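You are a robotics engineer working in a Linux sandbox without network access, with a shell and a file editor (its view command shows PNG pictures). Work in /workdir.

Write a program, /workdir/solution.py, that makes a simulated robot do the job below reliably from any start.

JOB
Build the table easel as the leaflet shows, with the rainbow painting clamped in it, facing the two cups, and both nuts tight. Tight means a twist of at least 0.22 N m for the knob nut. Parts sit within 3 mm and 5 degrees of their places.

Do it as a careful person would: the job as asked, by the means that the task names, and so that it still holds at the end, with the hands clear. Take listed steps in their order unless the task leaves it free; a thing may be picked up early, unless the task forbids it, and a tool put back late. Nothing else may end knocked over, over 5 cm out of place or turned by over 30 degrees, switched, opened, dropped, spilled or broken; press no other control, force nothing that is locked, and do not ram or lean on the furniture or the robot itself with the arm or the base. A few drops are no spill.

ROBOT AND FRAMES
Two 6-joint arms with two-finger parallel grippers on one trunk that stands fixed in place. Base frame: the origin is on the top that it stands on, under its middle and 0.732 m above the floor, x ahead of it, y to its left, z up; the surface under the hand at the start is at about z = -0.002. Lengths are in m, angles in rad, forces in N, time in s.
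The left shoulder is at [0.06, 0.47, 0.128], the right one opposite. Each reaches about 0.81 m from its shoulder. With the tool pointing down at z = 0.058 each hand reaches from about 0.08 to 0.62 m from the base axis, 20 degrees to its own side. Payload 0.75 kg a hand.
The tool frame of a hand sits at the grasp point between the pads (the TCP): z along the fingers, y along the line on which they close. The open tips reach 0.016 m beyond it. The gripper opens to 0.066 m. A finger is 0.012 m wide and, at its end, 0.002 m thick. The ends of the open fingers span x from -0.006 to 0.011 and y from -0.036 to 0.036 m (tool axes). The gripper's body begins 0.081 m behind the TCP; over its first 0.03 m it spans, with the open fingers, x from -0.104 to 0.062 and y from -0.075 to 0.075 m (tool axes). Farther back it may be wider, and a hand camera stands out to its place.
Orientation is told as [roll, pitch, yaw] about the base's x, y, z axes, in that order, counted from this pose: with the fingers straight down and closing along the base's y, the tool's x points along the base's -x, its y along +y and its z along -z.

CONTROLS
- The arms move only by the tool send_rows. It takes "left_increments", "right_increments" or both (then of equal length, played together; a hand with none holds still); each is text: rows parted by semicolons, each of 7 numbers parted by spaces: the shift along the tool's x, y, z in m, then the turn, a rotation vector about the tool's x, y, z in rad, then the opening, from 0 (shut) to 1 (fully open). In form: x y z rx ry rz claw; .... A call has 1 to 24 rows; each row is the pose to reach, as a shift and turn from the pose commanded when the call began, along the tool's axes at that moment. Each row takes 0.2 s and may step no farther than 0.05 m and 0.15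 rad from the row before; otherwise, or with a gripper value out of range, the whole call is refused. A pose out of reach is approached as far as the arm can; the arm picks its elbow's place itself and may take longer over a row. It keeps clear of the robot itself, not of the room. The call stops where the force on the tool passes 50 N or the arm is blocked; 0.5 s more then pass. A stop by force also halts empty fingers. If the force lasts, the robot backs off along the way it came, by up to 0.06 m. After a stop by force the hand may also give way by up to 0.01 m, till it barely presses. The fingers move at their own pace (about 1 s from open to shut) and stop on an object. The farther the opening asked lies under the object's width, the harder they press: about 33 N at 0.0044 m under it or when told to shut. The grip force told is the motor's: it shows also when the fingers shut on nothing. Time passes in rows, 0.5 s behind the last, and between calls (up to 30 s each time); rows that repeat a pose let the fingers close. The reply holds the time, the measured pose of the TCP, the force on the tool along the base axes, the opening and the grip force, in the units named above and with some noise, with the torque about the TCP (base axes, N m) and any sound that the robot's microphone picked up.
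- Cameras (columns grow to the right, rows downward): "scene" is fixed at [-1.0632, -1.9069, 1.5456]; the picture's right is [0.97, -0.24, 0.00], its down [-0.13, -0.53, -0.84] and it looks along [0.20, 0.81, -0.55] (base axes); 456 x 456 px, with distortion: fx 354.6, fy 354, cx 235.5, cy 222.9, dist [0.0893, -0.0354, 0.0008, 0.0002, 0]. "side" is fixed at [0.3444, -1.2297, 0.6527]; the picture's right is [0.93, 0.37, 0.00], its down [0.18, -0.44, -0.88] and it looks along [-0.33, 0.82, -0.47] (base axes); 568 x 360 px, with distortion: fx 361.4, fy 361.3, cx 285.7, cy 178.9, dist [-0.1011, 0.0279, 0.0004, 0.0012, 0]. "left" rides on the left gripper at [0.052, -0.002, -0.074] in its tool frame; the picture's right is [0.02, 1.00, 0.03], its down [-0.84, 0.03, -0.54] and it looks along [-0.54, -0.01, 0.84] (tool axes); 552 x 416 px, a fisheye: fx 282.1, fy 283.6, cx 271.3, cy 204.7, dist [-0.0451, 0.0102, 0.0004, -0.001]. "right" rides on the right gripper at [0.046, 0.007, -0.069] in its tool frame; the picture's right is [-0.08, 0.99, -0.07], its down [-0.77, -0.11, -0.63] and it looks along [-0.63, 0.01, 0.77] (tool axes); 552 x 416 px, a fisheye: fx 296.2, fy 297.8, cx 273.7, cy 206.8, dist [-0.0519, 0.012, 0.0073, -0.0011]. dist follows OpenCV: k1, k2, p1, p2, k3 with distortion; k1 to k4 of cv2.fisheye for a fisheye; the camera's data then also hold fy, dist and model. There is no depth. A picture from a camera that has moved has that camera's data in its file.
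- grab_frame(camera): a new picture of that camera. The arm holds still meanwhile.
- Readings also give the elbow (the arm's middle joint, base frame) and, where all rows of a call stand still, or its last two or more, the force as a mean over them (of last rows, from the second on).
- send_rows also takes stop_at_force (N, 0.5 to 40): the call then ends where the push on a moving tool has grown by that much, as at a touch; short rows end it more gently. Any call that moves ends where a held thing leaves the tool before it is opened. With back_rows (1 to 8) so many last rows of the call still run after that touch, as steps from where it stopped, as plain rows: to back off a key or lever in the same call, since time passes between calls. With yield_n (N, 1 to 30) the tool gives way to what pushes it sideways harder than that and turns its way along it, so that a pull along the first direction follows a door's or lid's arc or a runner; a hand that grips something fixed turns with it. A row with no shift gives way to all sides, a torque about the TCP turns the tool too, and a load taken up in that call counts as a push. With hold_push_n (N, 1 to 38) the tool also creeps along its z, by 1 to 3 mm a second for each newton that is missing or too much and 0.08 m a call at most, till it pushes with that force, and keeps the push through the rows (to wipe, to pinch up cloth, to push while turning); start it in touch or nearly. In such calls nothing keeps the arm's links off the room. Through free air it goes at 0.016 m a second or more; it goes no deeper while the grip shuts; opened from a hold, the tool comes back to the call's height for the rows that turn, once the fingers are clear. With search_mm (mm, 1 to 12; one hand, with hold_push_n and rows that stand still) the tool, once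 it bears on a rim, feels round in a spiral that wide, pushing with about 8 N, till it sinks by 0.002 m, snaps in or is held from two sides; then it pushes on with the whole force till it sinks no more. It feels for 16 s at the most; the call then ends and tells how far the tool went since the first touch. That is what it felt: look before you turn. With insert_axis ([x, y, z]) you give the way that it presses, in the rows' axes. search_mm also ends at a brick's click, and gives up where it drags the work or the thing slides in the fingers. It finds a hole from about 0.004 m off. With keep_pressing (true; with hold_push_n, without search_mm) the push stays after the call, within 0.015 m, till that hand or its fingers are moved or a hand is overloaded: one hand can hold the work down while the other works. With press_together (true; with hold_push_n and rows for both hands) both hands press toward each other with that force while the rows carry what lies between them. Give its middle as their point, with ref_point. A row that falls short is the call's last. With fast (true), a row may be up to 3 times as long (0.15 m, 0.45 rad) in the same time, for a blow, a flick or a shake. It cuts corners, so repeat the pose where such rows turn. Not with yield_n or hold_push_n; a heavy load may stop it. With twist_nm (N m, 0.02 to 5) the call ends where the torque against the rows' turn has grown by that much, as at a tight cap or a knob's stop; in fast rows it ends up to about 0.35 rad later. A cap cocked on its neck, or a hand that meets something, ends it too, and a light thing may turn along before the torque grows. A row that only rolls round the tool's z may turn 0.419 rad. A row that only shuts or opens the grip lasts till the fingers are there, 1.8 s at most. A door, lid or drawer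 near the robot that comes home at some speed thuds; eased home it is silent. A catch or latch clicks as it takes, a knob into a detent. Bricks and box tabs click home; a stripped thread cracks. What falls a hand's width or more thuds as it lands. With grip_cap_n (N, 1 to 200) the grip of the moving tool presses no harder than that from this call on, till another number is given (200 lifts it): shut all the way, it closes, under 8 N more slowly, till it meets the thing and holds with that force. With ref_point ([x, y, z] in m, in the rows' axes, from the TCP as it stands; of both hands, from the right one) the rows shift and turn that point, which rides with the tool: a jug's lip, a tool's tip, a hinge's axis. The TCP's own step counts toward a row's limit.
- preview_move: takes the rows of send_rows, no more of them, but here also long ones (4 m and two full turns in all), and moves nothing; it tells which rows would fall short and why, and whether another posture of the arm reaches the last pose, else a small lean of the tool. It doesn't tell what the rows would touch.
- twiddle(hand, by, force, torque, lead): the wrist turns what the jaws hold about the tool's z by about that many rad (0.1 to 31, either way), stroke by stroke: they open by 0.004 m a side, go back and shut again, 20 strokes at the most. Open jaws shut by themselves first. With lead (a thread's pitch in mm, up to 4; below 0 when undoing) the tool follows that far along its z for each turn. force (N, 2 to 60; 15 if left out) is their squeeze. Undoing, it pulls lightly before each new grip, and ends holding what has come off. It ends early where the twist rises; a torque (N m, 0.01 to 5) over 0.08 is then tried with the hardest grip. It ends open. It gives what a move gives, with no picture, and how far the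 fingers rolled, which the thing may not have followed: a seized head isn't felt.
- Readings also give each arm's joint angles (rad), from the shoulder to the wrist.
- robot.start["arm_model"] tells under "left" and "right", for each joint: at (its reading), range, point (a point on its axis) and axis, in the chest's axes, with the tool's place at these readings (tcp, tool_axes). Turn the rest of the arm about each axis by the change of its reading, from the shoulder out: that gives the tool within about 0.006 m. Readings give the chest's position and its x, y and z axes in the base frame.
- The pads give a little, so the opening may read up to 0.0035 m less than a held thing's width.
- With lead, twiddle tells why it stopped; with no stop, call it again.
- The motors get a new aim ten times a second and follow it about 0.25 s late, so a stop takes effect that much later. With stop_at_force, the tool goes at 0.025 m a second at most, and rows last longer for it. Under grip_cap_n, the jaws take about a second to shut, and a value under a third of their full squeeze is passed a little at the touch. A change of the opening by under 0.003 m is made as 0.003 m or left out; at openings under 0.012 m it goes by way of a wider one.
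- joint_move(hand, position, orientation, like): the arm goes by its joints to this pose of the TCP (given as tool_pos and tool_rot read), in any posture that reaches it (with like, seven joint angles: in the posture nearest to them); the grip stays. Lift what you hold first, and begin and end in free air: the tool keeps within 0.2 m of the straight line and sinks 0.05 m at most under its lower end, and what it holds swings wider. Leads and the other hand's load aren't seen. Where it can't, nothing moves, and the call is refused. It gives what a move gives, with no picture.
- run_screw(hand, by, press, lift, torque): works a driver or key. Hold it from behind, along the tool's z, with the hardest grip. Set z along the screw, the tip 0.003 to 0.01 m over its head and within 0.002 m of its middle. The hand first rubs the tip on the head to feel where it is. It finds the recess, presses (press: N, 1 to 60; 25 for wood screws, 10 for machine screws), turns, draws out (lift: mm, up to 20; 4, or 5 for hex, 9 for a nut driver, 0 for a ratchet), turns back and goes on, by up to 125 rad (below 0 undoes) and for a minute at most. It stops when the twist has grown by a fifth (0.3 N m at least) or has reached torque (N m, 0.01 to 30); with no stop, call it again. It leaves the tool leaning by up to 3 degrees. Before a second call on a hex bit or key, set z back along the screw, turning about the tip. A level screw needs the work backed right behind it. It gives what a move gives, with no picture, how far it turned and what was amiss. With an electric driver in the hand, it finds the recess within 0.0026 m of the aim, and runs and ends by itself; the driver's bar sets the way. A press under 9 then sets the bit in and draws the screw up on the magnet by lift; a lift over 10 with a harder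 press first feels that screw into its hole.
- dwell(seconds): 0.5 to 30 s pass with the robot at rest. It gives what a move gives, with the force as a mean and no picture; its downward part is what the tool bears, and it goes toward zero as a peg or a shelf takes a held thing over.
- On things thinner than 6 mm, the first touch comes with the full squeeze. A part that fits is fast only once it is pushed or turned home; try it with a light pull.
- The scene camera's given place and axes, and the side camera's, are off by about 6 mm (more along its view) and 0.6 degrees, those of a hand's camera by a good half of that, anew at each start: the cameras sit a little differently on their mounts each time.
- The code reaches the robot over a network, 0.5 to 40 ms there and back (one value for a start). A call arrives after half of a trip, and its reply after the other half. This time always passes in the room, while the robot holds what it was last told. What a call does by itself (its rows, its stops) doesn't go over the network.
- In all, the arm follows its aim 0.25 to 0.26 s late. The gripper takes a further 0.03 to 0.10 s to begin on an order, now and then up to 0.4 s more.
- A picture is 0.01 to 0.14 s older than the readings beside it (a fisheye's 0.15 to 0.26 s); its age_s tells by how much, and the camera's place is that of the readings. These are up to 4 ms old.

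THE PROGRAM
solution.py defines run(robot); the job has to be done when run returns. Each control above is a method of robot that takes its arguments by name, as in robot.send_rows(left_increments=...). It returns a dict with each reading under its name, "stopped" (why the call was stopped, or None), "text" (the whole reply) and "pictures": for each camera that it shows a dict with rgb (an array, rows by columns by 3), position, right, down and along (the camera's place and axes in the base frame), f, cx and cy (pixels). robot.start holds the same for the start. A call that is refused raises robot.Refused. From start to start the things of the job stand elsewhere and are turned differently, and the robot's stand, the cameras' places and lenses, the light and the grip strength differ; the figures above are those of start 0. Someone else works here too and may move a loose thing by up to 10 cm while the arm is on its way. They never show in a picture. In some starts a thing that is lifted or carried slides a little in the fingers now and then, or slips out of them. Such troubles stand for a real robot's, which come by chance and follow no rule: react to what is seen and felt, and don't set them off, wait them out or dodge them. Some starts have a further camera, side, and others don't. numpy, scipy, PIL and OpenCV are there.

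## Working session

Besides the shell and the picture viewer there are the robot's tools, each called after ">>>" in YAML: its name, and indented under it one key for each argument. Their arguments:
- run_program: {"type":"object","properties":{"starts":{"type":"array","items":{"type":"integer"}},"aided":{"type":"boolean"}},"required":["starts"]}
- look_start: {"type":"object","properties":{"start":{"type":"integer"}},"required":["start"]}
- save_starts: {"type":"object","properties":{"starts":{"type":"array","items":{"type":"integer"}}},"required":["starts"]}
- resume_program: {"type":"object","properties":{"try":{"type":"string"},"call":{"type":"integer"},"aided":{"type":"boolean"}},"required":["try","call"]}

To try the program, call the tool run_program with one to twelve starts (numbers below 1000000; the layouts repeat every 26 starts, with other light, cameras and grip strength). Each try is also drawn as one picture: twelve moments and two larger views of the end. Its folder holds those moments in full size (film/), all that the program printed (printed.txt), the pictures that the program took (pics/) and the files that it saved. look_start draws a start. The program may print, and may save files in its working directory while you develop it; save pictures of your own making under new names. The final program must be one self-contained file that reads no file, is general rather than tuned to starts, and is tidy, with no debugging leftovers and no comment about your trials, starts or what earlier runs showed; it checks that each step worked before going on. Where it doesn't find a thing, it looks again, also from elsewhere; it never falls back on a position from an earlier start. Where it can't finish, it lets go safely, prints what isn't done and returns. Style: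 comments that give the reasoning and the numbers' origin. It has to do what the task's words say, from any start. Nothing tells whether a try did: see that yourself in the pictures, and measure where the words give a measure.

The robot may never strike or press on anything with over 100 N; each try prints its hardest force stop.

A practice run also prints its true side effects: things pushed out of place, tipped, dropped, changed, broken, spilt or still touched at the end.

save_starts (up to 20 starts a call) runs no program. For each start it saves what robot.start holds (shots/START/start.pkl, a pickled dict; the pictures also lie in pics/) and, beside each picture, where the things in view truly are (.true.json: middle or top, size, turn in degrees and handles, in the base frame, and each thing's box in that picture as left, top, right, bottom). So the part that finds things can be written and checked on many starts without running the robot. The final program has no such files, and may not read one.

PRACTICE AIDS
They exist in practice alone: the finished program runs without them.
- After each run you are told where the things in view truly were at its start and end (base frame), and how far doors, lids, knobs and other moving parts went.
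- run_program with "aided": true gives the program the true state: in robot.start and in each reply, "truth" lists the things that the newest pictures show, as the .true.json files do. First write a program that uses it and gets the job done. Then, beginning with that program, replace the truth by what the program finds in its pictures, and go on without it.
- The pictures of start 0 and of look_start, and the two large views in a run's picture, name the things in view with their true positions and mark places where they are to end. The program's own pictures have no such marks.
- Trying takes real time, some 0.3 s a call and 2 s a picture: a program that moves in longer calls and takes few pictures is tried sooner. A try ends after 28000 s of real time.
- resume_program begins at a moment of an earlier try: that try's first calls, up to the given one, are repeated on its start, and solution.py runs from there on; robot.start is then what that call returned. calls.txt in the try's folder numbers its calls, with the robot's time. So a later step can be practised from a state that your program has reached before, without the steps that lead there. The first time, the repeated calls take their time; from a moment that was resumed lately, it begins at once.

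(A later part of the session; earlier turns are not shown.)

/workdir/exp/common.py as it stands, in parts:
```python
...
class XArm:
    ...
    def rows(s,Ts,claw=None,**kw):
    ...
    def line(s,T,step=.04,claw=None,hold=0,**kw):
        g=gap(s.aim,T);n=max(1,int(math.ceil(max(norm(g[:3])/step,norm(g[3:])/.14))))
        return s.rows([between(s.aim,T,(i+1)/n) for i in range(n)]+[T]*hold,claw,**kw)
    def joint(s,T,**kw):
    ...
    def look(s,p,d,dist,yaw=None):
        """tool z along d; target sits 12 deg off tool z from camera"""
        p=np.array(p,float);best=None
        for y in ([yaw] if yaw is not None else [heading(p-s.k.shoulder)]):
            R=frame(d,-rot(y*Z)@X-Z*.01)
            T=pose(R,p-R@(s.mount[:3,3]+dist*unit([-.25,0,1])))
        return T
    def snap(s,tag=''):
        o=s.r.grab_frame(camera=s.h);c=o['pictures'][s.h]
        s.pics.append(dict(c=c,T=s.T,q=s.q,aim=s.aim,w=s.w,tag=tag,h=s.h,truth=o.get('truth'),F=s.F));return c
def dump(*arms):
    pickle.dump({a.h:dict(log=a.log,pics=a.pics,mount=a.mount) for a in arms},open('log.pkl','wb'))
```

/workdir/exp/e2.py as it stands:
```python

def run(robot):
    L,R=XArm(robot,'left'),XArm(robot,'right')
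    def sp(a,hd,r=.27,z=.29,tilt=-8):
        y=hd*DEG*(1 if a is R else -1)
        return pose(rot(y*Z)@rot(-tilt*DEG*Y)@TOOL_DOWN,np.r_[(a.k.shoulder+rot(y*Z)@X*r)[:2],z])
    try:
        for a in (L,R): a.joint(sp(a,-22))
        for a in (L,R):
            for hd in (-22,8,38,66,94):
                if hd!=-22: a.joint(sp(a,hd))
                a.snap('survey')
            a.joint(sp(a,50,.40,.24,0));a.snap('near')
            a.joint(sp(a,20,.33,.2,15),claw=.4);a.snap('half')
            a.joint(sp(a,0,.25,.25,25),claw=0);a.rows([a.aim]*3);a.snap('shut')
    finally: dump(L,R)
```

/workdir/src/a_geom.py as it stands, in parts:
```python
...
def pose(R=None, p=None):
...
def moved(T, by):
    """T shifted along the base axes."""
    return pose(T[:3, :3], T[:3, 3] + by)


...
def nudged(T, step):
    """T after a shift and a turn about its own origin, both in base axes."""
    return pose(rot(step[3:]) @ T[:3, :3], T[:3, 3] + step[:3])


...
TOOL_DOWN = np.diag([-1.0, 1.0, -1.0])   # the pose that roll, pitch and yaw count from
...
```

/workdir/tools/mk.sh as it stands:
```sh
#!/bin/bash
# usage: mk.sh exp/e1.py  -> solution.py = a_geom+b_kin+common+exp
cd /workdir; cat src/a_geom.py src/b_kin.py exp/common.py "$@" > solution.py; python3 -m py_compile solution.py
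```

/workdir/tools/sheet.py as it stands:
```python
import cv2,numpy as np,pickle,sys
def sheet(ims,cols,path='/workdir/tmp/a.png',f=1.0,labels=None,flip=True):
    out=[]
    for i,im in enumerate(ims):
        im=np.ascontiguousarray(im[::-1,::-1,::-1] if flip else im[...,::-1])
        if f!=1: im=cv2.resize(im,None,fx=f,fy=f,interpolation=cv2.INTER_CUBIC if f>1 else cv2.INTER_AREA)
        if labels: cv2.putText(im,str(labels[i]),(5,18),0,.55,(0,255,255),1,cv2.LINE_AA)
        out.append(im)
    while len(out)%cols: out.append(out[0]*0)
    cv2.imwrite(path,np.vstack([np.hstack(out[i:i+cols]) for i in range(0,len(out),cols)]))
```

>>> run_program:
  starts: [0,1,2,3,4,5,6,7,8,9,10,11]
  aided: true

```text
start 0: the program ran to its end; ended at 32 s after 34 calls; force stops 0; side effects: none; picture: runs/007_start0/film.png
truly, at the start (base frame, m): easel base middle [0.195, 0.068, 0.016], turned 174.0 degrees; upright middle [0.296, 0.33, 0.021], turned -78.0 degrees; upright middle [0.365, 0.355, 0.024], turned -175.0 degrees; ledge peg middle [0.181, 0.415, 0.014], turned -175.0 degrees; ledge peg middle [0.213, 0.343, 0.014], turned -169.0 degrees; foot rail middle [0.256, -0.149, 0.006], turned 94.0 degrees; ledge middle [0.356, -0.219, 0.014], turned -99.0 degrees; rainbow painting middle [0.423, 0.325, 0.055], turned -75.0 degrees; clamp bar middle [0.397, 0.026, 0.005], turned 118.0 degrees; head rail middle [0.455, -0.362, 0.004], turned -11.0 degrees; steel cup middle [0.273, -0.281, 0.013], turned -54.0 degrees; steel cup middle [0.142, -0.278, 0.013], turned 0.0 degrees; knob nut middle [0.13, 0.316, 0.005], turned -62.0 degrees; knob nut middle [0.432, 0.188, 0.005], turned -137.0 degrees; peg board middle [0.216, 0.328, 0.003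], turned -79.0 degrees; upright board middle [0.326, 0.349, 0.006], turned -78.0 degrees
truly, at the end (base frame, m): easel base middle [0.195, 0.068, 0.016], turned 174.0 degrees; upright middle [0.296, 0.33, 0.021], turned -78.0 degrees; upright middle [0.365, 0.355, 0.024], turned -175.0 degrees; ledge peg middle [0.213, 0.343, 0.014], turned -169.0 degrees; foot rail middle [0.256, -0.149, 0.006], turned 94.0 degrees; ledge middle [0.356, -0.219, 0.014], turned -99.0 degrees; rainbow painting middle [0.423, 0.325, 0.055], turned -75.0 degrees; clamp bar middle [0.397, 0.026, 0.005], turned 118.0 degrees; head rail middle [0.455, -0.362, 0.004], turned -11.0 degrees; steel cup middle [0.273, -0.281, 0.013], turned -54.0 degrees; steel cup middle [0.142, -0.278, 0.013], turned 0.0 degrees; knob nut middle [0.13, 0.316, 0.005], turned -62.0 degrees; knob nut middle [0.432, 0.188, 0.005], turned -137.0 degrees; top block middle [0.284, -0.578, 0.008], turned -125.0 degrees; upright board middle [0.326, 0.349, 0.006], turned -78.0 degrees; peg board middle [0.216, 0.328, 0.003], turned -79.0 degrees

start 1: the program ran to its end; ended at 31 s after 34 calls; force stops 0; side effects: none; picture: runs/007_start1/film.png
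truly, at the start (base frame, m): easel base middle [0.353, 0.258, 0.016], turned 82.0 degrees; upright middle [0.315, 0.569, 0.024], turned 167.0 degrees; upright middle [0.38, 0.556, 0.024], turned -110.0 degrees; ledge peg middle [0.22, 0.613, 0.015], turned 176.0 degrees; ledge peg middle [0.212, 0.513, 0.015], turned 179.0 degrees; foot rail middle [0.323, -0.158, 0.007], turned 106.0 degrees; ledge middle [0.464, -0.21, 0.014], turned 164.0 degrees; rainbow painting middle [0.473, 0.512, 0.056], turned -64.0 degrees; clamp bar middle [0.403, -0.024, 0.012], turned -108.0 degrees; head rail middle [0.061, 0.221, 0.005], turned 178.0 degrees; steel cup middle [0.131, -0.053, 0.013], turned -7.0 degrees; steel cup middle [0.176, -0.137, 0.013], turned -130.0 degrees; knob nut middle [0.111, 0.595, 0.006], turned -124.0 degrees; knob nut middle [0.154, 0.336, 0.006], turned 127.0 degrees; clamp rest middle [0.423, -0.042, 0.004], turned -96.0 degrees; peg board middle [0.214, 0.525, 0.004], turned -94.0 degrees
truly, at the end (base frame, m): easel base middle [0.353, 0.258, 0.016], turned 82.0 degrees; upright middle [0.315, 0.569, 0.024], turned 167.0 degrees; upright middle [0.38, 0.556, 0.024], turned -110.0 degrees; ledge peg middle [0.22, 0.613, 0.015], turned 176.0 degrees; ledge peg middle [0.212, 0.513, 0.015], turned 179.0 degrees; foot rail middle [0.323, -0.158, 0.007], turned 106.0 degrees; ledge middle [0.464, -0.21, 0.014], turned 164.0 degrees; rainbow painting middle [0.473, 0.512, 0.056], turned -64.0 degrees; clamp bar middle [0.403, -0.024, 0.012], turned -108.0 degrees; head rail middle [0.061, 0.221, 0.005], turned 178.0 degrees; steel cup middle [0.131, -0.053, 0.013], turned -7.0 degrees; spacer block middle [0.278, -0.509, 0.013], turned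 -88.0 degrees; brass saddle middle [0.304, -0.557, 0.015], turned -82.0 degrees; top block middle [0.321, -0.397, 0.009], turned -87.0 degrees; drive roller middle [0.412, -0.525, 0.021], turned -131.0 degrees; top roller middle [0.442, -0.473, 0.022], turned -131.0 degrees

start 2: the program ran to its end; ended at 32 s after 34 calls; force stops 0; side effects: none; picture: runs/007_start2/film.png
truly, at the start (base frame, m): easel base middle [0.37, 0.01, 0.013], turned -99.0 degrees; upright middle [0.286, 0.279, 0.021], turned -78.0 degrees; upright middle [0.354, 0.302, 0.018], turned -79.0 degrees; ledge peg middle [0.582, -0.314, 0.01], turned 61.0 degrees; ledge peg middle [0.648, -0.35, 0.01], turned 61.0 degrees; foot rail middle [0.166, 0.189, 0.003], turned -82.0 degrees; ledge middle [0.071, -0.221, 0.011], turned -91.0 degrees; rainbow painting middle [0.463, 0.281, 0.056], turned -94.0 degrees; clamp bar middle [0.418, -0.214, 0.008], turned -94.0 degrees; head rail middle [0.248, -0.511, 0.001], turned 6.0 degrees; steel cup middle [0.16, -0.038, 0.01], turned -85.0 degrees; steel cup middle [0.316, -0.337, 0.01], turned 66.0 degrees; knob nut middle [0.544, 0.247, 0.002], turned 113.0 degrees; knob nut middle [0.213, 0.014, 0.002], turned -127.0 degrees; clamp rest middle [0.43, -0.2, 0.0], turned -95.0 degrees; peg board middle [0.654, -0.353, 0.0], turned -29.0 degrees
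truly, at the end (base frame, m): easel base middle [0.37, 0.01, 0.013], turned -99.0 degrees; upright middle [0.286, 0.279, 0.021], turned -78.0 degrees; upright middle [0.354, 0.302, 0.018], turned -79.0 degrees; ledge peg middle [0.582, -0.314, 0.01], turned 61.0 degrees; ledge peg middle [0.648, -0.35, 0.01], turned 61.0 degrees; foot rail middle [0.166, 0.189, 0.003], turned -82.0 degrees; ledge middle [0.071, -0.221, 0.011], turned -91.0 degrees; rainbow painting middle [0.463, 0.281, 0.056], turned -94.0 degrees; clamp bar middle [0.418, -0.214, 0.008], turned -94.0 degrees; head rail middle [0.248, -0.511, 0.001], turned 6.0 degrees; steel cup middle [0.16, -0.038, 0.01], turned -85.0 degrees; steel cup middle [0.316, -0.337, 0.01], turned 66.0 degrees; knob nut middle [0.544, 0.247, 0.002], turned 113.0 degrees; upright board middle [0.319, 0.296, 0.003], turned -79.0 degrees; corner block middle [0.328, 0.665, 0.011], turned -135.0 degrees; corner block middle [0.201, 0.65, 0.011], turned -85.0 degrees

start 3: the program ran to its end; ended at 32 s after 34 calls; force stops 0; side effects: none; picture: runs/007_start3/film.png
truly, at the start (base frame, m): easel base middle [0.276, 0.017, 0.01], turned 73.0 degrees; upright middle [0.293, 0.35, 0.018], turned -93.0 degrees; upright middle [0.343, 0.349, 0.018], turned -94.0 degrees; ledge peg middle [0.463, -0.375, 0.008], turned 166.0 degrees; ledge peg middle [0.387, -0.357, 0.008], turned 166.0 degrees; foot rail middle [0.041, -0.143, 0.0], turned 159.0 degrees; ledge middle [0.203, 0.31, 0.008], turned -86.0 degrees; rainbow painting middle [0.424, 0.254, 0.053], turned 85.0 degrees; clamp bar middle [0.358, -0.219, 0.006], turned -105.0 degrees; head rail middle [0.365, -0.464, -0.002],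 turned -173.0 degrees; steel cup middle [0.002, -0.281, 0.007], turned -87.0 degrees; steel cup middle [0.132, -0.276, 0.007], turned 122.0 degrees; clamp rest middle [0.375, -0.229, -0.002], turned -93.0 degrees; peg board middle [0.386, -0.357, -0.003], turned 166.0 degrees; leaflet middle [0.545, -0.085, 0.116], turned -100.0 degrees; slotted block middle [0.424, 0.254, 0.002], turned -95.0 degrees
truly, at the end (base frame, m): easel base middle [0.276, 0.017, 0.01], turned 73.0 degrees; upright middle [0.293, 0.35, 0.018], turned -93.0 degrees; upright middle [0.343, 0.349, 0.018], turned -94.0 degrees; ledge peg middle [0.463, -0.375, 0.008], turned 166.0 degrees; ledge peg middle [0.387, -0.357, 0.008], turned 166.0 degrees; foot rail middle [0.041, -0.143, 0.0], turned 159.0 degrees; ledge middle [0.203, 0.31, 0.008], turned -86.0 degrees; rainbow painting middle [0.424, 0.254, 0.053], turned 85.0 degrees; clamp bar middle [0.358, -0.219, 0.006], turned -105.0 degrees; head rail middle [0.365, -0.464, -0.002], turned -173.0 degrees; steel cup middle [0.002, -0.281, 0.007], turned -87.0 degrees; steel cup middle [0.132, -0.276, 0.007], turned 122.0 degrees; upright board middle [0.318, 0.343, 0.0], turned -95.0 degrees; peg board middle [0.386, -0.357, -0.003], turned 166.0 degrees; top block middle [0.222, -0.633, 0.001], turned -118.0 degrees; corner block middle [0.257, 0.689, 0.007], turned -71.0 degrees

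start 4: the program ran to its end; ended at 32 s after 34 calls; force stops 0; side effects: none; picture: runs/007_start4/film.png
truly, at the start (base frame, m): easel base middle [0.373, 0.023, 0.015], turned -90.0 degrees; upright middle [0.274, 0.32, 0.024], turned 9.0 degrees; upright middle [0.341, 0.333, 0.024], turned 21.0 degrees; ledge peg middle [0.151, 0.37, 0.012], turned -39.0 degrees; ledge peg middle [0.098, 0.305, 0.012], turned 140.0 degrees; foot rail middle [0.084, -0.159, 0.005], turned -153.0 degrees; ledge middle [0.342, -0.207, 0.013], turned -94.0 degrees; rainbow painting middle [0.525, 0.28, 0.058], turned 106.0 degrees; clamp bar middle [0.423, -0.198, 0.01], turned -88.0 degrees; head rail middle [0.294, -0.392, 0.003], turned -169.0 degrees; steel cup middle [0.493, -0.345, 0.012], turned 36.0 degrees; steel cup middle [0.174, -0.269, 0.012], turned 176.0 degrees; knob nut middle [0.108, -0.004, 0.004], turned -44.0 degrees; knob nut middle [0.227, 0.034, 0.004], turned -20.0 degrees; clamp rest middle [0.454, -0.203, 0.002], turned -81.0 degrees; leaflet middle [0.599, -0.035, 0.126], turned -84.0 degrees
truly, at the end (base frame, m): easel base middle [0.373, 0.023, 0.015], turned -90.0 degrees; upright middle [0.274, 0.32, 0.024], turned 9.0 degrees; upright middle [0.341, 0.333, 0.024], turned 21.0 degrees; ledge peg middle [0.151, 0.37, 0.012], turned -39.0 degrees; ledge peg middle [0.098, 0.305, 0.012], turned 140.0 degrees; foot rail middle [0.084, -0.159, 0.005], turned -153.0 degrees; ledge middle [0.342, -0.207, 0.013], turned -94.0 degrees; rainbow painting middle [0.525, 0.28, 0.058], turned 106.0 degrees; clamp bar middle [0.423, -0.198, 0.01], turned -88.0 degrees; head rail middle [0.294, -0.392, 0.003], turned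 -169.0 degrees; steel cup middle [0.493, -0.345, 0.012], turned 36.0 degrees; steel cup middle [0.174, -0.269, 0.012], turned 176.0 degrees; knob nut middle [0.108, -0.004, 0.004], turned -44.0 degrees; knob nut middle [0.227, 0.034, 0.004], turned -20.0 degrees; upright board middle [0.312, 0.341, 0.005], turned -85.0 degrees; top block middle [0.278, -0.604, 0.006], turned -93.0 degrees

start 5: the program ran to its end; ended at 32 s after 34 calls; force stops 0; side effects: none; picture: runs/007_start5/film.png
truly, at the start (base frame, m): easel base middle [0.355, 0.044, 0.012], turned -79.0 degrees; upright middle [0.296, 0.399, 0.004], turned 63.0 degrees; upright middle [0.348, 0.404, 0.02], turned -8.0 degrees; ledge peg middle [0.199, 0.462, 0.01], turned -169.0 degrees; ledge peg middle [0.226, 0.377, 0.01], turned -168.0 degrees; foot rail middle [0.093, -0.16, 0.002], turned 156.0 degrees; ledge middle [0.295, -0.189, 0.01], turned -83.0 degrees; rainbow painting middle [0.495, 0.315, 0.054], turned 82.0 degrees; clamp bar middle [0.417, -0.158, 0.007], turned -81.0 degrees; head rail middle [0.468, -0.468, 0.0], turned -116.0 degrees; steel cup middle [0.283, -0.317, 0.009], turned -115.0 degrees; steel cup middle [0.22, -0.353, 0.009], turned -113.0 degrees; knob nut middle [0.3, 0.224, 0.001], turned -90.0 degrees; knob nut middle [0.094, 0.254, 0.001], turned 113.0 degrees; clamp rest middle [0.433, -0.204, 0.0], turned -109.0 degrees; slotted block middle [0.499, 0.338, 0.004], turned -98.0 degrees
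truly, at the end (base frame, m): easel base middle [0.355, 0.044, 0.012], turned -79.0 degrees; upright middle [0.296, 0.399, 0.004], turned 63.0 degrees; upright middle [0.348, 0.404, 0.02], turned -8.0 degrees; ledge peg middle [0.226, 0.377, 0.01], turned -168.0 degrees; foot rail middle [0.093, -0.16, 0.002], turned 156.0 degrees; ledge middle [0.295, -0.189, 0.01], turned -83.0 degrees; rainbow painting middle [0.495, 0.315, 0.054], turned 82.0 degrees; clamp bar middle [0.417, -0.158, 0.007], turned -81.0 degrees; head rail middle [0.468, -0.468, 0.0], turned -116.0 degrees; steel cup middle [0.283, -0.317, 0.009], turned -115.0 degrees; steel cup middle [0.22, -0.353, 0.009], turned -113.0 degrees; knob nut middle [0.3, 0.224, 0.001], turned -90.0 degrees; knob nut middle [0.094, 0.254, 0.001], turned 113.0 degrees; upright board middle [0.356, 0.408, 0.002], turned -80.0 degrees; peg board middle [0.211, 0.388, 0.0], turned -81.0 degrees; drive roller middle [0.383, -0.676, 0.016], turned 3.0 degrees

start 6: the program ran to its end; ended at 33 s after 34 calls; force stops 0; side effects: none; picture: runs/007_start6/film.png
truly, at the start (base frame, m): easel base middle [0.409, 0.114, 0.012], turned -91.0 degrees; upright middle [0.352, 0.415, 0.018], turned 3.0 degrees; upright middle [0.426, 0.393, 0.018], turned 175.0 degrees; ledge peg middle [0.253, 0.494, 0.009], turned -177.0 degrees; ledge peg middle [0.258, 0.412, 0.009], turned 4.0 degrees; foot rail middle [0.357, -0.3, 0.001], turned 18.0 degrees; ledge middle [0.225, -0.212, 0.01], turned 169.0 degrees; rainbow painting middle [0.505, 0.334, 0.055], turned 87.0 degrees; clamp bar middle [0.44, -0.105, 0.007], turned -97.0 degrees; head rail middle [0.286, -0.4, -0.001], turned -165.0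 degrees; steel cup middle [0.346, -0.128, 0.009], turned 40.0 degrees; steel cup middle [0.19, -0.12, 0.009], turned -156.0 degrees; knob nut middle [0.21, 0.252, 0.0], turned 166.0 degrees; knob nut middle [0.223, 0.148, 0.0], turned -141.0 degrees; clamp rest middle [0.436, -0.116, -0.001], turned -97.0 degrees; leaflet middle [0.622, 0.021, 0.129], turned -92.0 degrees
truly, at the end (base frame, m): easel base middle [0.409, 0.114, 0.012], turned -91.0 degrees; upright middle [0.352, 0.415, 0.018], turned 3.0 degrees; upright middle [0.426, 0.393, 0.018], turned 175.0 degrees; ledge peg middle [0.253, 0.494, 0.009], turned -177.0 degrees; ledge peg middle [0.258, 0.412, 0.009], turned 4.0 degrees; foot rail middle [0.357, -0.3, 0.001], turned 18.0 degrees; ledge middle [0.225, -0.212, 0.01], turned 169.0 degrees; rainbow painting middle [0.505, 0.334, 0.055], turned 87.0 degrees; clamp bar middle [0.44, -0.105, 0.007], turned -97.0 degrees; head rail middle [0.286, -0.4, -0.001], turned -165.0 degrees; steel cup middle [0.346, -0.128, 0.009], turned 40.0 degrees; steel cup middle [0.19, -0.12, 0.009], turned -156.0 degrees; knob nut middle [0.21, 0.252, 0.0], turned 166.0 degrees; knob nut middle [0.223, 0.148, 0.0], turned -141.0 degrees; top block middle [0.256, -0.535, 0.003], turned -89.0 degrees; peg board middle [0.258, 0.411, -0.002], turned -86.0 degrees

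start 7: the program ran to its end; ended at 32 s after 34 calls; force stops 0; side effects: none; picture: runs/007_start7/film.png
truly, at the start (base frame, m): easel base middle [0.382, 0.087, 0.013], turned -103.0 degrees; upright middle [0.4, 0.36, 0.022], turned 171.0 degrees; upright middle [0.453, 0.375, 0.021], turned 87.0 degrees; ledge peg middle [0.238, 0.432, 0.011], turned -175.0 degrees; ledge peg middle [0.214, 0.346, 0.011], turned 6.0 degrees; foot rail middle [0.296, -0.198, 0.003], turned 40.0 degrees; ledge middle [0.077, -0.284, 0.011], turned 157.0 degrees; rainbow painting middle [0.619, 0.255, 0.043], turned -89.0 degrees; clamp bar middle [0.2, -0.111, 0.002], turned 88.0 degrees; head rail middle [0.535, -0.294, 0.001], turned -7.0 degrees; steel cup middle [0.363, -0.374, 0.01], turned 75.0 degrees; steel cup middle [0.489, -0.45, 0.01], turned -3.0 degrees; knob nut middle [0.143, 0.222, 0.002], turned -169.0 degrees; knob nut middle [0.144, 0.177, 0.002], turned -112.0 degrees; clamp rest middle [0.426, -0.183, 0.002], turned -114.0 degrees; peg board middle [0.215, 0.345, 0.001], turned -94.0 degrees
truly, at the end (base frame, m): easel base middle [0.382, 0.087, 0.013], turned -103.0 degrees; upright middle [0.4, 0.36, 0.022], turned 171.0 degrees; upright middle [0.453, 0.375, 0.021], turned 87.0 degrees; ledge peg middle [0.238, 0.432, 0.011], turned -175.0 degrees; foot rail middle [0.296, -0.198, 0.003], turned 40.0 degrees; ledge middle [0.077, -0.284, 0.011], turned 157.0 degrees; rainbow painting middle [0.619, 0.255, 0.043], turned -89.0 degrees; clamp bar middle [0.2, -0.111, 0.002], turned 88.0 degrees; head rail middle [0.535, -0.294, 0.001], turned -7.0 degrees; steel cup middle [0.363, -0.374, 0.01], turned 75.0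 degrees; steel cup middle [0.489, -0.45, 0.01], turned -3.0 degrees; top block middle [0.189, -0.545, 0.006], turned -41.0 degrees; peg board middle [0.215, 0.345, 0.001], turned -94.0 degrees; upright board middle [0.423, 0.355, 0.004], turned -92.0 degrees; top roller middle [0.329, -0.685, 0.019], turned -151.0 degrees; spacer block middle [0.172, -0.658, 0.01], turned -144.0 degrees

start 8: the program ran to its end; ended at 31 s after 34 calls; force stops 0; side effects: none; picture: runs/007_start8/film.png
truly, at the start (base frame, m): easel base middle [0.38, 0.09, 0.014], turned -99.0 degrees; upright middle [0.383, 0.336, 0.023], turned 163.0 degrees; upright middle [0.43, 0.343, 0.02], turned -92.0 degrees; ledge peg middle [0.264, -0.222, 0.012], turned -16.0 degrees; ledge peg middle [0.292, -0.113, 0.012], turned 172.0 degrees; foot rail middle [0.116, -0.12, 0.005], turned 89.0 degrees; ledge middle [0.248, 0.387, 0.012], turned 59.0 degrees; rainbow painting middle [0.507, 0.268, 0.009], turned -80.0 degrees; clamp bar middle [0.315, -0.451, 0.004], turned -154.0 degrees; head rail middle [0.132, -0.344, 0.003], turned 9.0 degrees; steel cup middle [0.272, -0.338, 0.011], turned 128.0 degrees; steel cup middle [0.469, -0.302, 0.011], turned -93.0 degrees; knob nut middle [0.181, -0.064, 0.004], turned 115.0 degrees; knob nut middle [0.191, 0.155, 0.004], turned -90.0 degrees; peg board middle [0.287, -0.137, 0.002], turned 74.0 degrees; clamp rest middle [0.39, -0.215, 0.003], turned -102.0 degrees
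truly, at the end (base frame, m): easel base middle [0.38, 0.09, 0.014], turned -99.0 degrees; upright middle [0.383, 0.336, 0.023], turned 163.0 degrees; upright middle [0.43, 0.343, 0.02], turned -92.0 degrees; ledge peg middle [0.264, -0.222, 0.012], turned -16.0 degrees; ledge peg middle [0.292, -0.113, 0.012], turned 172.0 degrees; foot rail middle [0.116, -0.12, 0.005], turned 89.0 degrees; ledge middle [0.248, 0.387, 0.012], turned 59.0 degrees; rainbow painting middle [0.507, 0.268, 0.009], turned -80.0 degrees; clamp bar middle [0.315, -0.451, 0.004], turned -154.0 degrees; head rail middle [0.132, -0.344, 0.003], turned 9.0 degrees; steel cup middle [0.272, -0.338, 0.011], turned 128.0 degrees; steel cup middle [0.469, -0.302, 0.011], turned -93.0 degrees; knob nut middle [0.191, 0.155, 0.004], turned -90.0 degrees; drive roller middle [0.338, -0.648, 0.019], turned -31.0 degrees; upright board middle [0.404, 0.346, 0.005], turned -92.0 degrees; top block middle [0.18, -0.598, 0.007], turned -100.0 degrees

start 9: the program ran to its end; ended at 32 s after 34 calls; force stops 0; side effects: none; picture: runs/007_start9/film.png
truly, at the start (base frame, m): easel base middle [0.289, 0.021, 0.012], turned 108.0 degrees; upright middle [0.324, 0.325, 0.019], turned -36.0 degrees; upright middle [0.359, 0.308, 0.019], turned 49.0 degrees; ledge peg middle [0.197, -0.338, 0.009], turned -135.0 degrees; ledge peg middle [0.153, -0.273, 0.009], turned -31.0 degrees; foot rail middle [0.245, 0.292, 0.001], turned -88.0 degrees; ledge middle [0.305, -0.208, 0.01], turned -84.0 degrees; rainbow painting middle [0.446, 0.331, 0.053], turned 97.0 degrees; clamp bar middle [0.455, -0.233, 0.007], turned -99.0 degrees; head rail middle [0.485, -0.417, -0.001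], turned -42.0 degrees; steel cup middle [0.339, -0.351, 0.009], turned -36.0 degrees; steel cup middle [0.322, -0.551, 0.009], turned -60.0 degrees; knob nut middle [0.059, 0.313, 0.0], turned -24.0 degrees; knob nut middle [0.08, 0.213, 0.0], turned 28.0 degrees; leaflet middle [0.615, -0.01, 0.132], turned -85.0 degrees; top block middle [0.333, -0.614, 0.003], turned -74.0 degrees
truly, at the end (base frame, m): easel base middle [0.289, 0.021, 0.012], turned 108.0 degrees; upright middle [0.324, 0.325, 0.019], turned -36.0 degrees; upright middle [0.359, 0.308, 0.019], turned 49.0 degrees; ledge peg middle [0.197, -0.338, 0.009], turned -135.0 degrees; ledge peg middle [0.153, -0.273, 0.009], turned -31.0 degrees; foot rail middle [0.245, 0.292, 0.001], turned -88.0 degrees; ledge middle [0.305, -0.208, 0.01], turned -84.0 degrees; rainbow painting middle [0.446, 0.331, 0.053], turned 97.0 degrees; clamp bar middle [0.455, -0.233, 0.007], turned -99.0 degrees; head rail middle [0.485, -0.417, -0.001], turned -42.0 degrees; steel cup middle [0.339, -0.351, 0.009], turned -36.0 degrees; steel cup middle [0.322, -0.551, 0.009], turned -60.0 degrees; knob nut middle [0.059, 0.313, 0.0], turned -24.0 degrees; knob nut middle [0.08, 0.213, 0.0], turned 28.0 degrees; top block middle [0.333, -0.614, 0.003], turned -74.0 degrees; upright board middle [0.345, 0.323, 0.001], turned -82.0 degrees

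start 10: the program ran to its end; ended at 32 s after 34 calls; force stops 0; side effects: none; picture: runs/007_start10/film.png
truly, at the start (base frame, m): easel base middle [0.233, -0.053, 0.013], turned -171.0 degrees; upright middle [0.312, 0.185, 0.022], turned 180.0 degrees; upright middle [0.339, 0.199, 0.022], turned -142.0 degrees; ledge peg middle [0.15, 0.223, 0.012], turned 175.0 degrees; ledge peg middle [0.144, 0.145, 0.012], turned -4.0 degrees; foot rail middle [0.197, -0.307, 0.004], turned -44.0 degrees; ledge middle [0.34, -0.255, 0.011], turned -94.0 degrees; rainbow painting middle [0.413, 0.213, 0.009], turned -87.0 degrees; clamp bar middle [0.454, -0.272, 0.008], turned -84.0 degrees; head rail middle [0.428, -0.485, 0.002], turned -81.0 degrees; steel cup middle [0.35, -0.573, 0.011], turned -121.0 degrees; steel cup middle [0.35, -0.505, 0.011], turned 169.0 degrees; knob nut middle [0.215, 0.105, 0.003], turned -150.0 degrees; knob nut middle [0.28, 0.397, 0.003], turned -27.0 degrees; upright board middle [0.341, 0.192, 0.004], turned -80.0 degrees; peg board middle [0.145, 0.144, 0.002], turned -94.0 degrees
truly, at the end (base frame, m): easel base middle [0.233, -0.053, 0.013], turned -171.0 degrees; upright middle [0.312, 0.185, 0.022], turned 180.0 degrees; upright middle [0.339, 0.199, 0.022], turned -142.0 degrees; foot rail middle [0.197, -0.307, 0.004], turned -44.0 degrees; ledge middle [0.34, -0.255, 0.011], turned -94.0 degrees; rainbow painting middle [0.413, 0.213, 0.009], turned -87.0 degrees; clamp bar middle [0.454, -0.272, 0.008], turned -84.0 degrees; head rail middle [0.428, -0.485, 0.002], turned -81.0 degrees; steel cup middle [0.35, -0.573, 0.011], turned -121.0 degrees; steel cup middle [0.35, -0.505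, 0.011], turned 169.0 degrees; knob nut middle [0.28, 0.397, 0.003], turned -27.0 degrees; corner block middle [0.321, 0.62, 0.012], turned -107.0 degrees; corner block middle [0.227, 0.614, 0.012], turned -112.0 degrees; top block middle [0.302, -0.677, 0.006], turned -72.0 degrees; corner block middle [0.152, 0.608, 0.012], turned -55.0 degrees; clamp rest middle [0.451, -0.252, 0.003], turned -85.0 degrees

start 11: the program ran to its end; ended at 28 s after 34 calls; force stops 0; side effects: none; picture: runs/007_start11/film.png
truly, at the start (base frame, m): easel base middle [0.379, 0.199, 0.011], turned -152.0 degrees; upright middle [0.338, 0.485, 0.016], turned -95.0 degrees; upright middle [0.393, 0.474, 0.017], turned -95.0 degrees; ledge peg middle [0.217, 0.254, 0.009], turned -18.0 degrees; ledge peg middle [0.193, 0.179, 0.009], turned 162.0 degrees; foot rail middle [0.325, -0.198, 0.001], turned -104.0 degrees; ledge middle [0.253, 0.492, 0.009], turned -80.0 degrees; rainbow painting middle [0.496, 0.487, 0.043], turned -114.0 degrees; clamp bar middle [0.203, -0.038, 0.0], turned 36.0 degrees; head rail middle [0.118, -0.232, -0.001], turned -78.0 degrees; steel cup middle [0.216, -0.174, 0.008], turned 150.0 degrees; steel cup middle [0.409, -0.343, 0.008], turned 133.0 degrees; knob nut middle [0.228, 0.336, 0.0], turned 90.0 degrees; knob nut middle [0.179, 0.366, 0.0], turned 70.0 degrees; top roller middle [0.41, -0.531, 0.016], turned -2.0 degrees; drive roller middle [0.348, -0.541, 0.015], turned -2.0 degrees
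truly, at the end (base frame, m): easel base middle [0.379, 0.199, 0.011], turned -152.0 degrees; upright middle [0.338, 0.485, 0.016], turned -95.0 degrees; upright middle [0.393, 0.474, 0.017], turned -95.0 degrees; ledge peg middle [0.217, 0.254, 0.009], turned -18.0 degrees; foot rail middle [0.325, -0.198, 0.001], turned -104.0 degrees; ledge middle [0.253, 0.492, 0.009], turned -80.0 degrees; rainbow painting middle [0.496, 0.487, 0.043], turned -114.0 degrees; clamp bar middle [0.203, -0.038, 0.0], turned 36.0 degrees; head rail middle [0.118, -0.232, -0.001], turned -78.0 degrees; steel cup middle [0.216, -0.174, 0.008], turned 150.0 degrees; steel cup middle [0.409, -0.343, 0.008], turned 133.0 degrees; knob nut middle [0.228, 0.336, 0.0], turned 90.0 degrees; drive roller middle [0.348, -0.541, 0.015], turned -2.0 degrees; spacer block middle [0.249, -0.536, 0.008], turned -92.0 degrees; top block middle [0.224, -0.431, 0.004], turned -132.0 degrees; top roller middle [0.41, -0.531, 0.016], turned -2.0 degrees
```

```bash
cd /workdir/tools; python3 -c "
from sheet import *
d=pickle.load(open('../runs/007_start8/log.pkl','rb'))
sheet([p['c']['rgb'] for h in d for p in d[h]['pics'][:5]],5,f=.72)
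ims=[]
for p in d['right']['pics'][5:]:
    im=cv2.resize((255*(p['c']['rgb']/255.)**.55).astype(np.uint8),None,fx=1.8,fy=1.8,interpolation=cv2.INTER_CUBIC);ims.append(im);print(p['w'])
sheet([ims[0],ims[2]],2,'../tmp/b.png',flip=False)
print(d['right']['mount'].round(4),{k:v for k,v in p['c'].items() if k in('f','fy','cx','cy')})
"
```

```text
0.0661
0.0259
0.0
[[-0.1635 -0.8323 -0.5298  0.0523]
 [ 0.9865 -0.1424 -0.0807  0.0013]
 [-0.0083 -0.5358  0.8444 -0.0735]
 [ 0.      0.      0.      1.    ]] {'f': 289.4, 'cx': 280.5, 'cy': 214.2, 'fy': 290.9}
```

View /workdir/tmp/a.png

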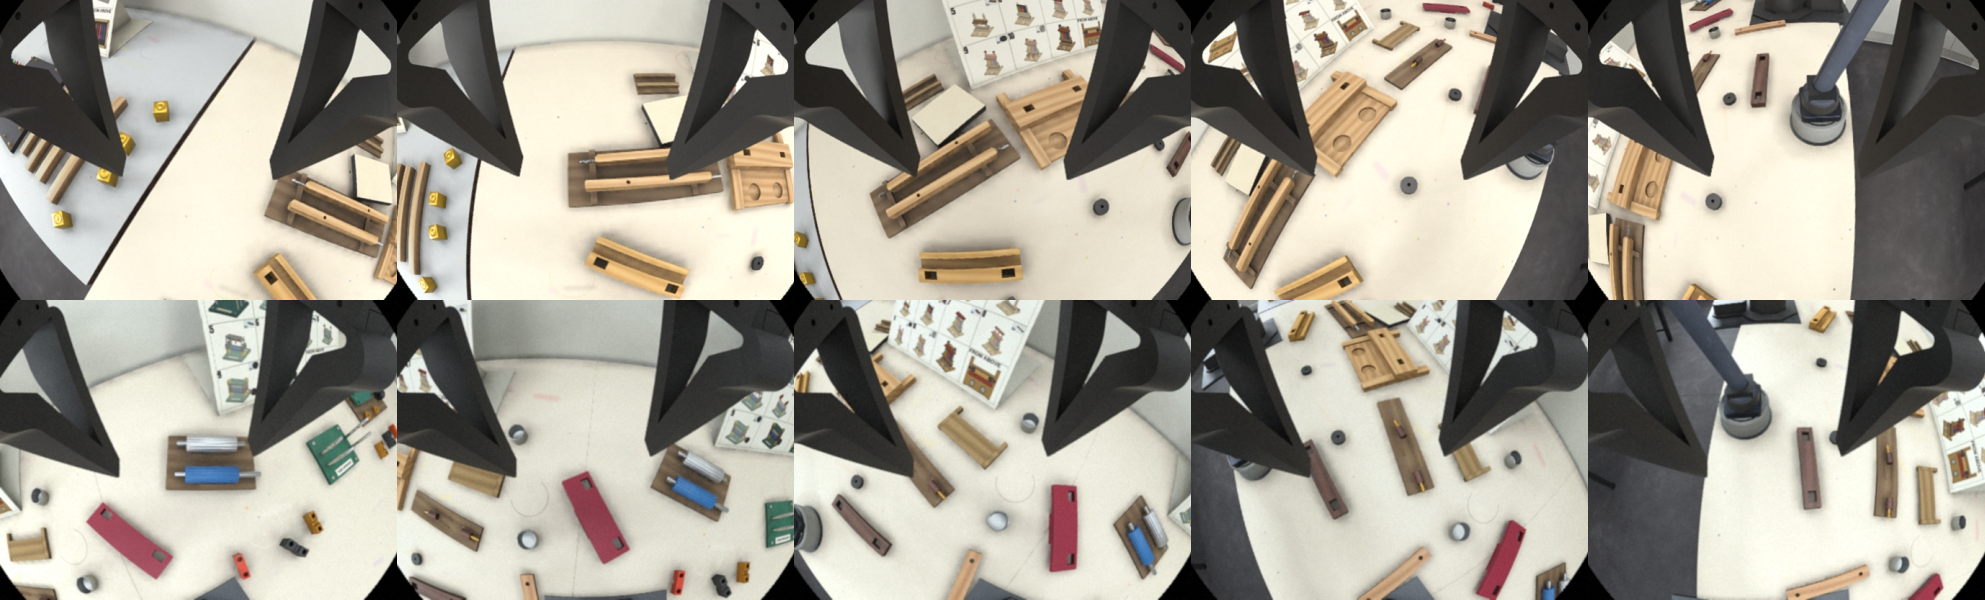

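View /workdir/tmp/b.png

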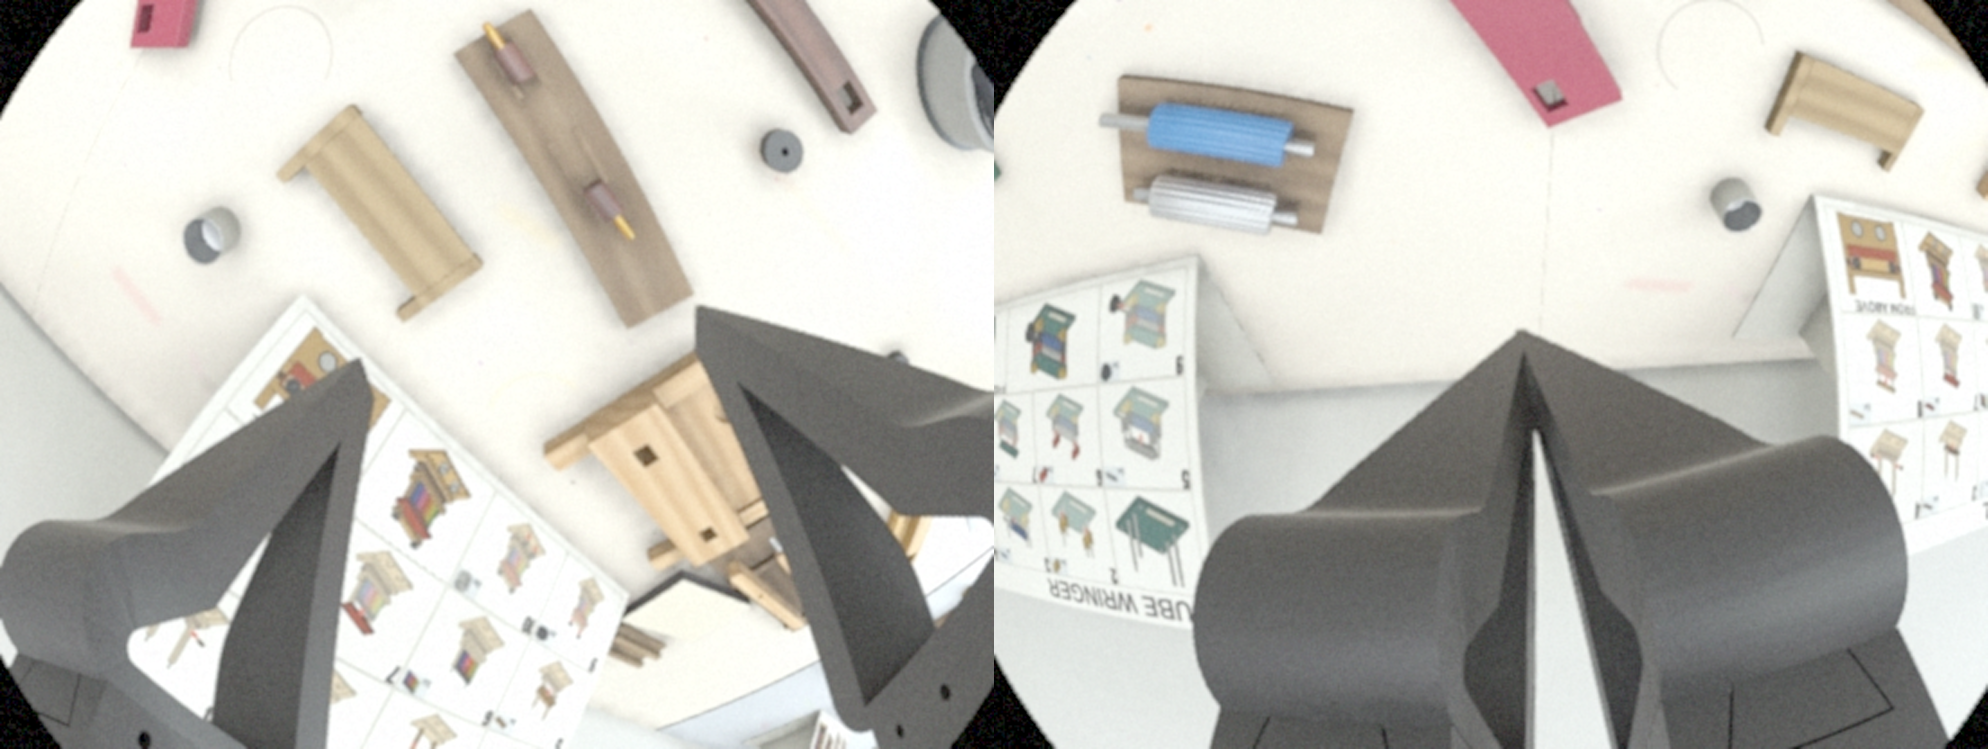

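```bash
cd /workdir; cat > exp/e3.py <<'E'

def run(robot):
    np.set_printoptions(precision=4,suppress=True)
    L,R=XArm(robot,'left'),XArm(robot,'right')
    def pr(n): print(n,'aim',L.aim[:3,3],'at',L.T[:3,3],L.F,L.w,L.o['left_grasp_force'])
    try:
        R.joint(R.look([.3,.05,.02],[.1,.7,-.7],.3,1.3))
        L.joint(pose(TOOL_DOWN,[.31,.117,.09]),claw=.75);L.snap();R.snap();pr('above')
        o=L.line(pose(TOOL_DOWN,[.31,.117,.0]),step=.005,stop_at_force=6);pr('touch');print(o['text'][:300])
        L.aim=L.T.copy();L.rows([L.aim]);pr('hold')
        L.line(moved(L.aim,Z*.004));pr('up');L.snap();R.snap()
        L.rows([L.aim],claw=0);pr('shut');L.snap();R.snap()
        L.line(moved(L.aim,[-.04,.06,0]),step=.01);pr('drag');L.snap();R.snap()
        L.line(nudged(L.aim,np.array([-.06,-.02,0,0,0,.7])),step=.01);pr('turn');L.snap();R.snap()
        print([t for t in R.pics[-1]['truth'] if t['name']=='easel base'])
        L.line(moved(L.aim,[0,0,.04]),step=.01);pr('lift');L.snap();R.snap()
        print([t for t in R.pics[-1]['truth'] if t['name']=='easel base'])
        L.line(moved(L.aim,[0,0,-.04]),step=.005);pr('down')
        L.rows([L.aim],claw=.75);L.line(moved(L.aim,Z*.1))
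    finally: dump(L,R)
E
tools/mk.sh exp/e3.py
```

```text
(no output)
```

>>> run_program:
  starts: [4]
  aided: true

```text
start 4: the program ran to its end; ended at 22 s after 24 calls; force stops 0; side effects: none; picture: runs/008_start4/film.png
truly, at the start (base frame, m): easel base middle [0.373, 0.023, 0.015], turned -90.0 degrees; upright middle [0.274, 0.32, 0.024], turned 9.0 degrees; upright middle [0.341, 0.333, 0.024], turned 21.0 degrees; ledge peg middle [0.151, 0.37, 0.012], turned -39.0 degrees; ledge peg middle [0.098, 0.305, 0.012], turned 140.0 degrees; foot rail middle [0.084, -0.159, 0.005], turned -153.0 degrees; ledge middle [0.342, -0.207, 0.013], turned -94.0 degrees; rainbow painting middle [0.525, 0.28, 0.058], turned 106.0 degrees; clamp bar middle [0.423, -0.198, 0.01], turned -88.0 degrees; head rail middle [0.294, -0.392, 0.003], turned -169.0 degrees; steel cup middle [0.493, -0.345, 0.012], turned 36.0 degrees; steel cup middle [0.174, -0.269, 0.012], turned 176.0 degrees; knob nut middle [0.108, -0.004, 0.004], turned -44.0 degrees; knob nut middle [0.227, 0.034, 0.004], turned -20.0 degrees; clamp rest middle [0.454, -0.203, 0.002], turned -81.0 degrees; leaflet middle [0.599, -0.035, 0.126], turned -84.0 degrees
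truly, at the end (base frame, m): easel base middle [0.323, 0.132, 0.015], turned -45.0 degrees; upright middle [0.227, 0.374, 0.024], turned -2.0 degrees; upright middle [0.292, 0.388, 0.024], turned -15.0 degrees; ledge peg middle [0.151, 0.37, 0.012], turned -39.0 degrees; ledge peg middle [0.098, 0.305, 0.012], turned 140.0 degrees; foot rail middle [0.084, -0.159, 0.005], turned -153.0 degrees; ledge middle [0.342, -0.207, 0.013], turned -94.0 degrees; rainbow painting middle [0.525, 0.28, 0.058], turned 106.0 degrees; clamp bar middle [0.423, -0.198, 0.01], turned -88.0 degrees; head rail middle [0.294, -0.392, 0.003], turned -169.0 degrees; steel cup middle [0.493, -0.345, 0.012], turned 36.0 degrees; steel cup middle [0.174, -0.269, 0.012], turned 176.0 degrees; knob nut middle [0.108, -0.004, 0.004], turned -44.0 degrees; knob nut middle [0.227, 0.034, 0.004], turned -20.0 degrees; peg board middle [0.097, 0.305, 0.001], turned -129.0 degrees; clamp rest middle [0.454, -0.203, 0.002], turned -81.0 degrees
above aim [0.31  0.117 0.09 ] at [0.3133 0.1175 0.0866] [ 4.8 -6.1 -0.5] 0.05 0.1
STOPPED stopped in row 17 (left hand): the force on the tool changed by as much as was asked; the commanded pose now lies on the row's line, as far along as the tool got
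touch aim [0.31  0.117 0.   ] at [0.3139 0.1154 0.0243] [-1.2  1.3  0.9] 0.05 0.8
clock: 9.4
left_tool_pos: [0.3139, 0.1154, 0.0243]
left_tool_rot: [-0.009, -0.011, 0.004]
left_contact_force: [-1.2, 1.3, 0.9]
left_torque: [-0.17, -0.08, -0.01]
left_width: 0.05
left_grasp_force: 0.8
left_joint angles: [0.951, 0.419, 0.0, 1.691, -0.003, 1.019, 0.955]
left_elbow: [0.1632, 0.3259, 0.
hold aim [0.3139 0.1154 0.0243] at [0.3138 0.1155 0.0243] [-1.6  0.8  0.8] 0.05 0.4
up aim [0.3139 0.1154 0.0283] at [0.313  0.1167 0.0244] [ 0.2  1.3 -1. ] 0.05 0.4
shut aim [0.3139 0.1154 0.0283] at [0.3126 0.1161 0.025 ] [-0.3 -1.1 -0.3] 0.023 32.6
drag aim [0.2739 0.1754 0.0283] at [0.2723 0.1727 0.0251] [ 4.5 -6.7 -0.5] 0.023 32.9
turn aim [0.2139 0.1554 0.0283] at [0.2144 0.1539 0.026 ] [ 3.9 -7.1  0.2] 0.0234 32.5
[{'name': 'easel base', 'centre': [0.322, 0.127, 0.015], 'size': [0.21, 0.191, 0.038], 'yaw': -48.0, 'tilt': 0, 'foot_top_z': [-0.004, 0.034]}]
lift aim [0.2139 0.1554 0.0683] at [0.2111 0.1606 0.0576] [ 0.2  0.3 -7.9] 0.023 32.9
[{'name': 'easel base', 'centre': [0.317, 0.138, 0.032], 'size': [0.21, 0.191, 0.038], 'yaw': -46.0, 'tilt': 8, 'foot_top_z': [-0.005, 0.069]}]
down aim [0.2139 0.1554 0.0283] at [0.2142 0.1524 0.0315] [-0.7 -1.   0.4] 0.023 33.1
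```

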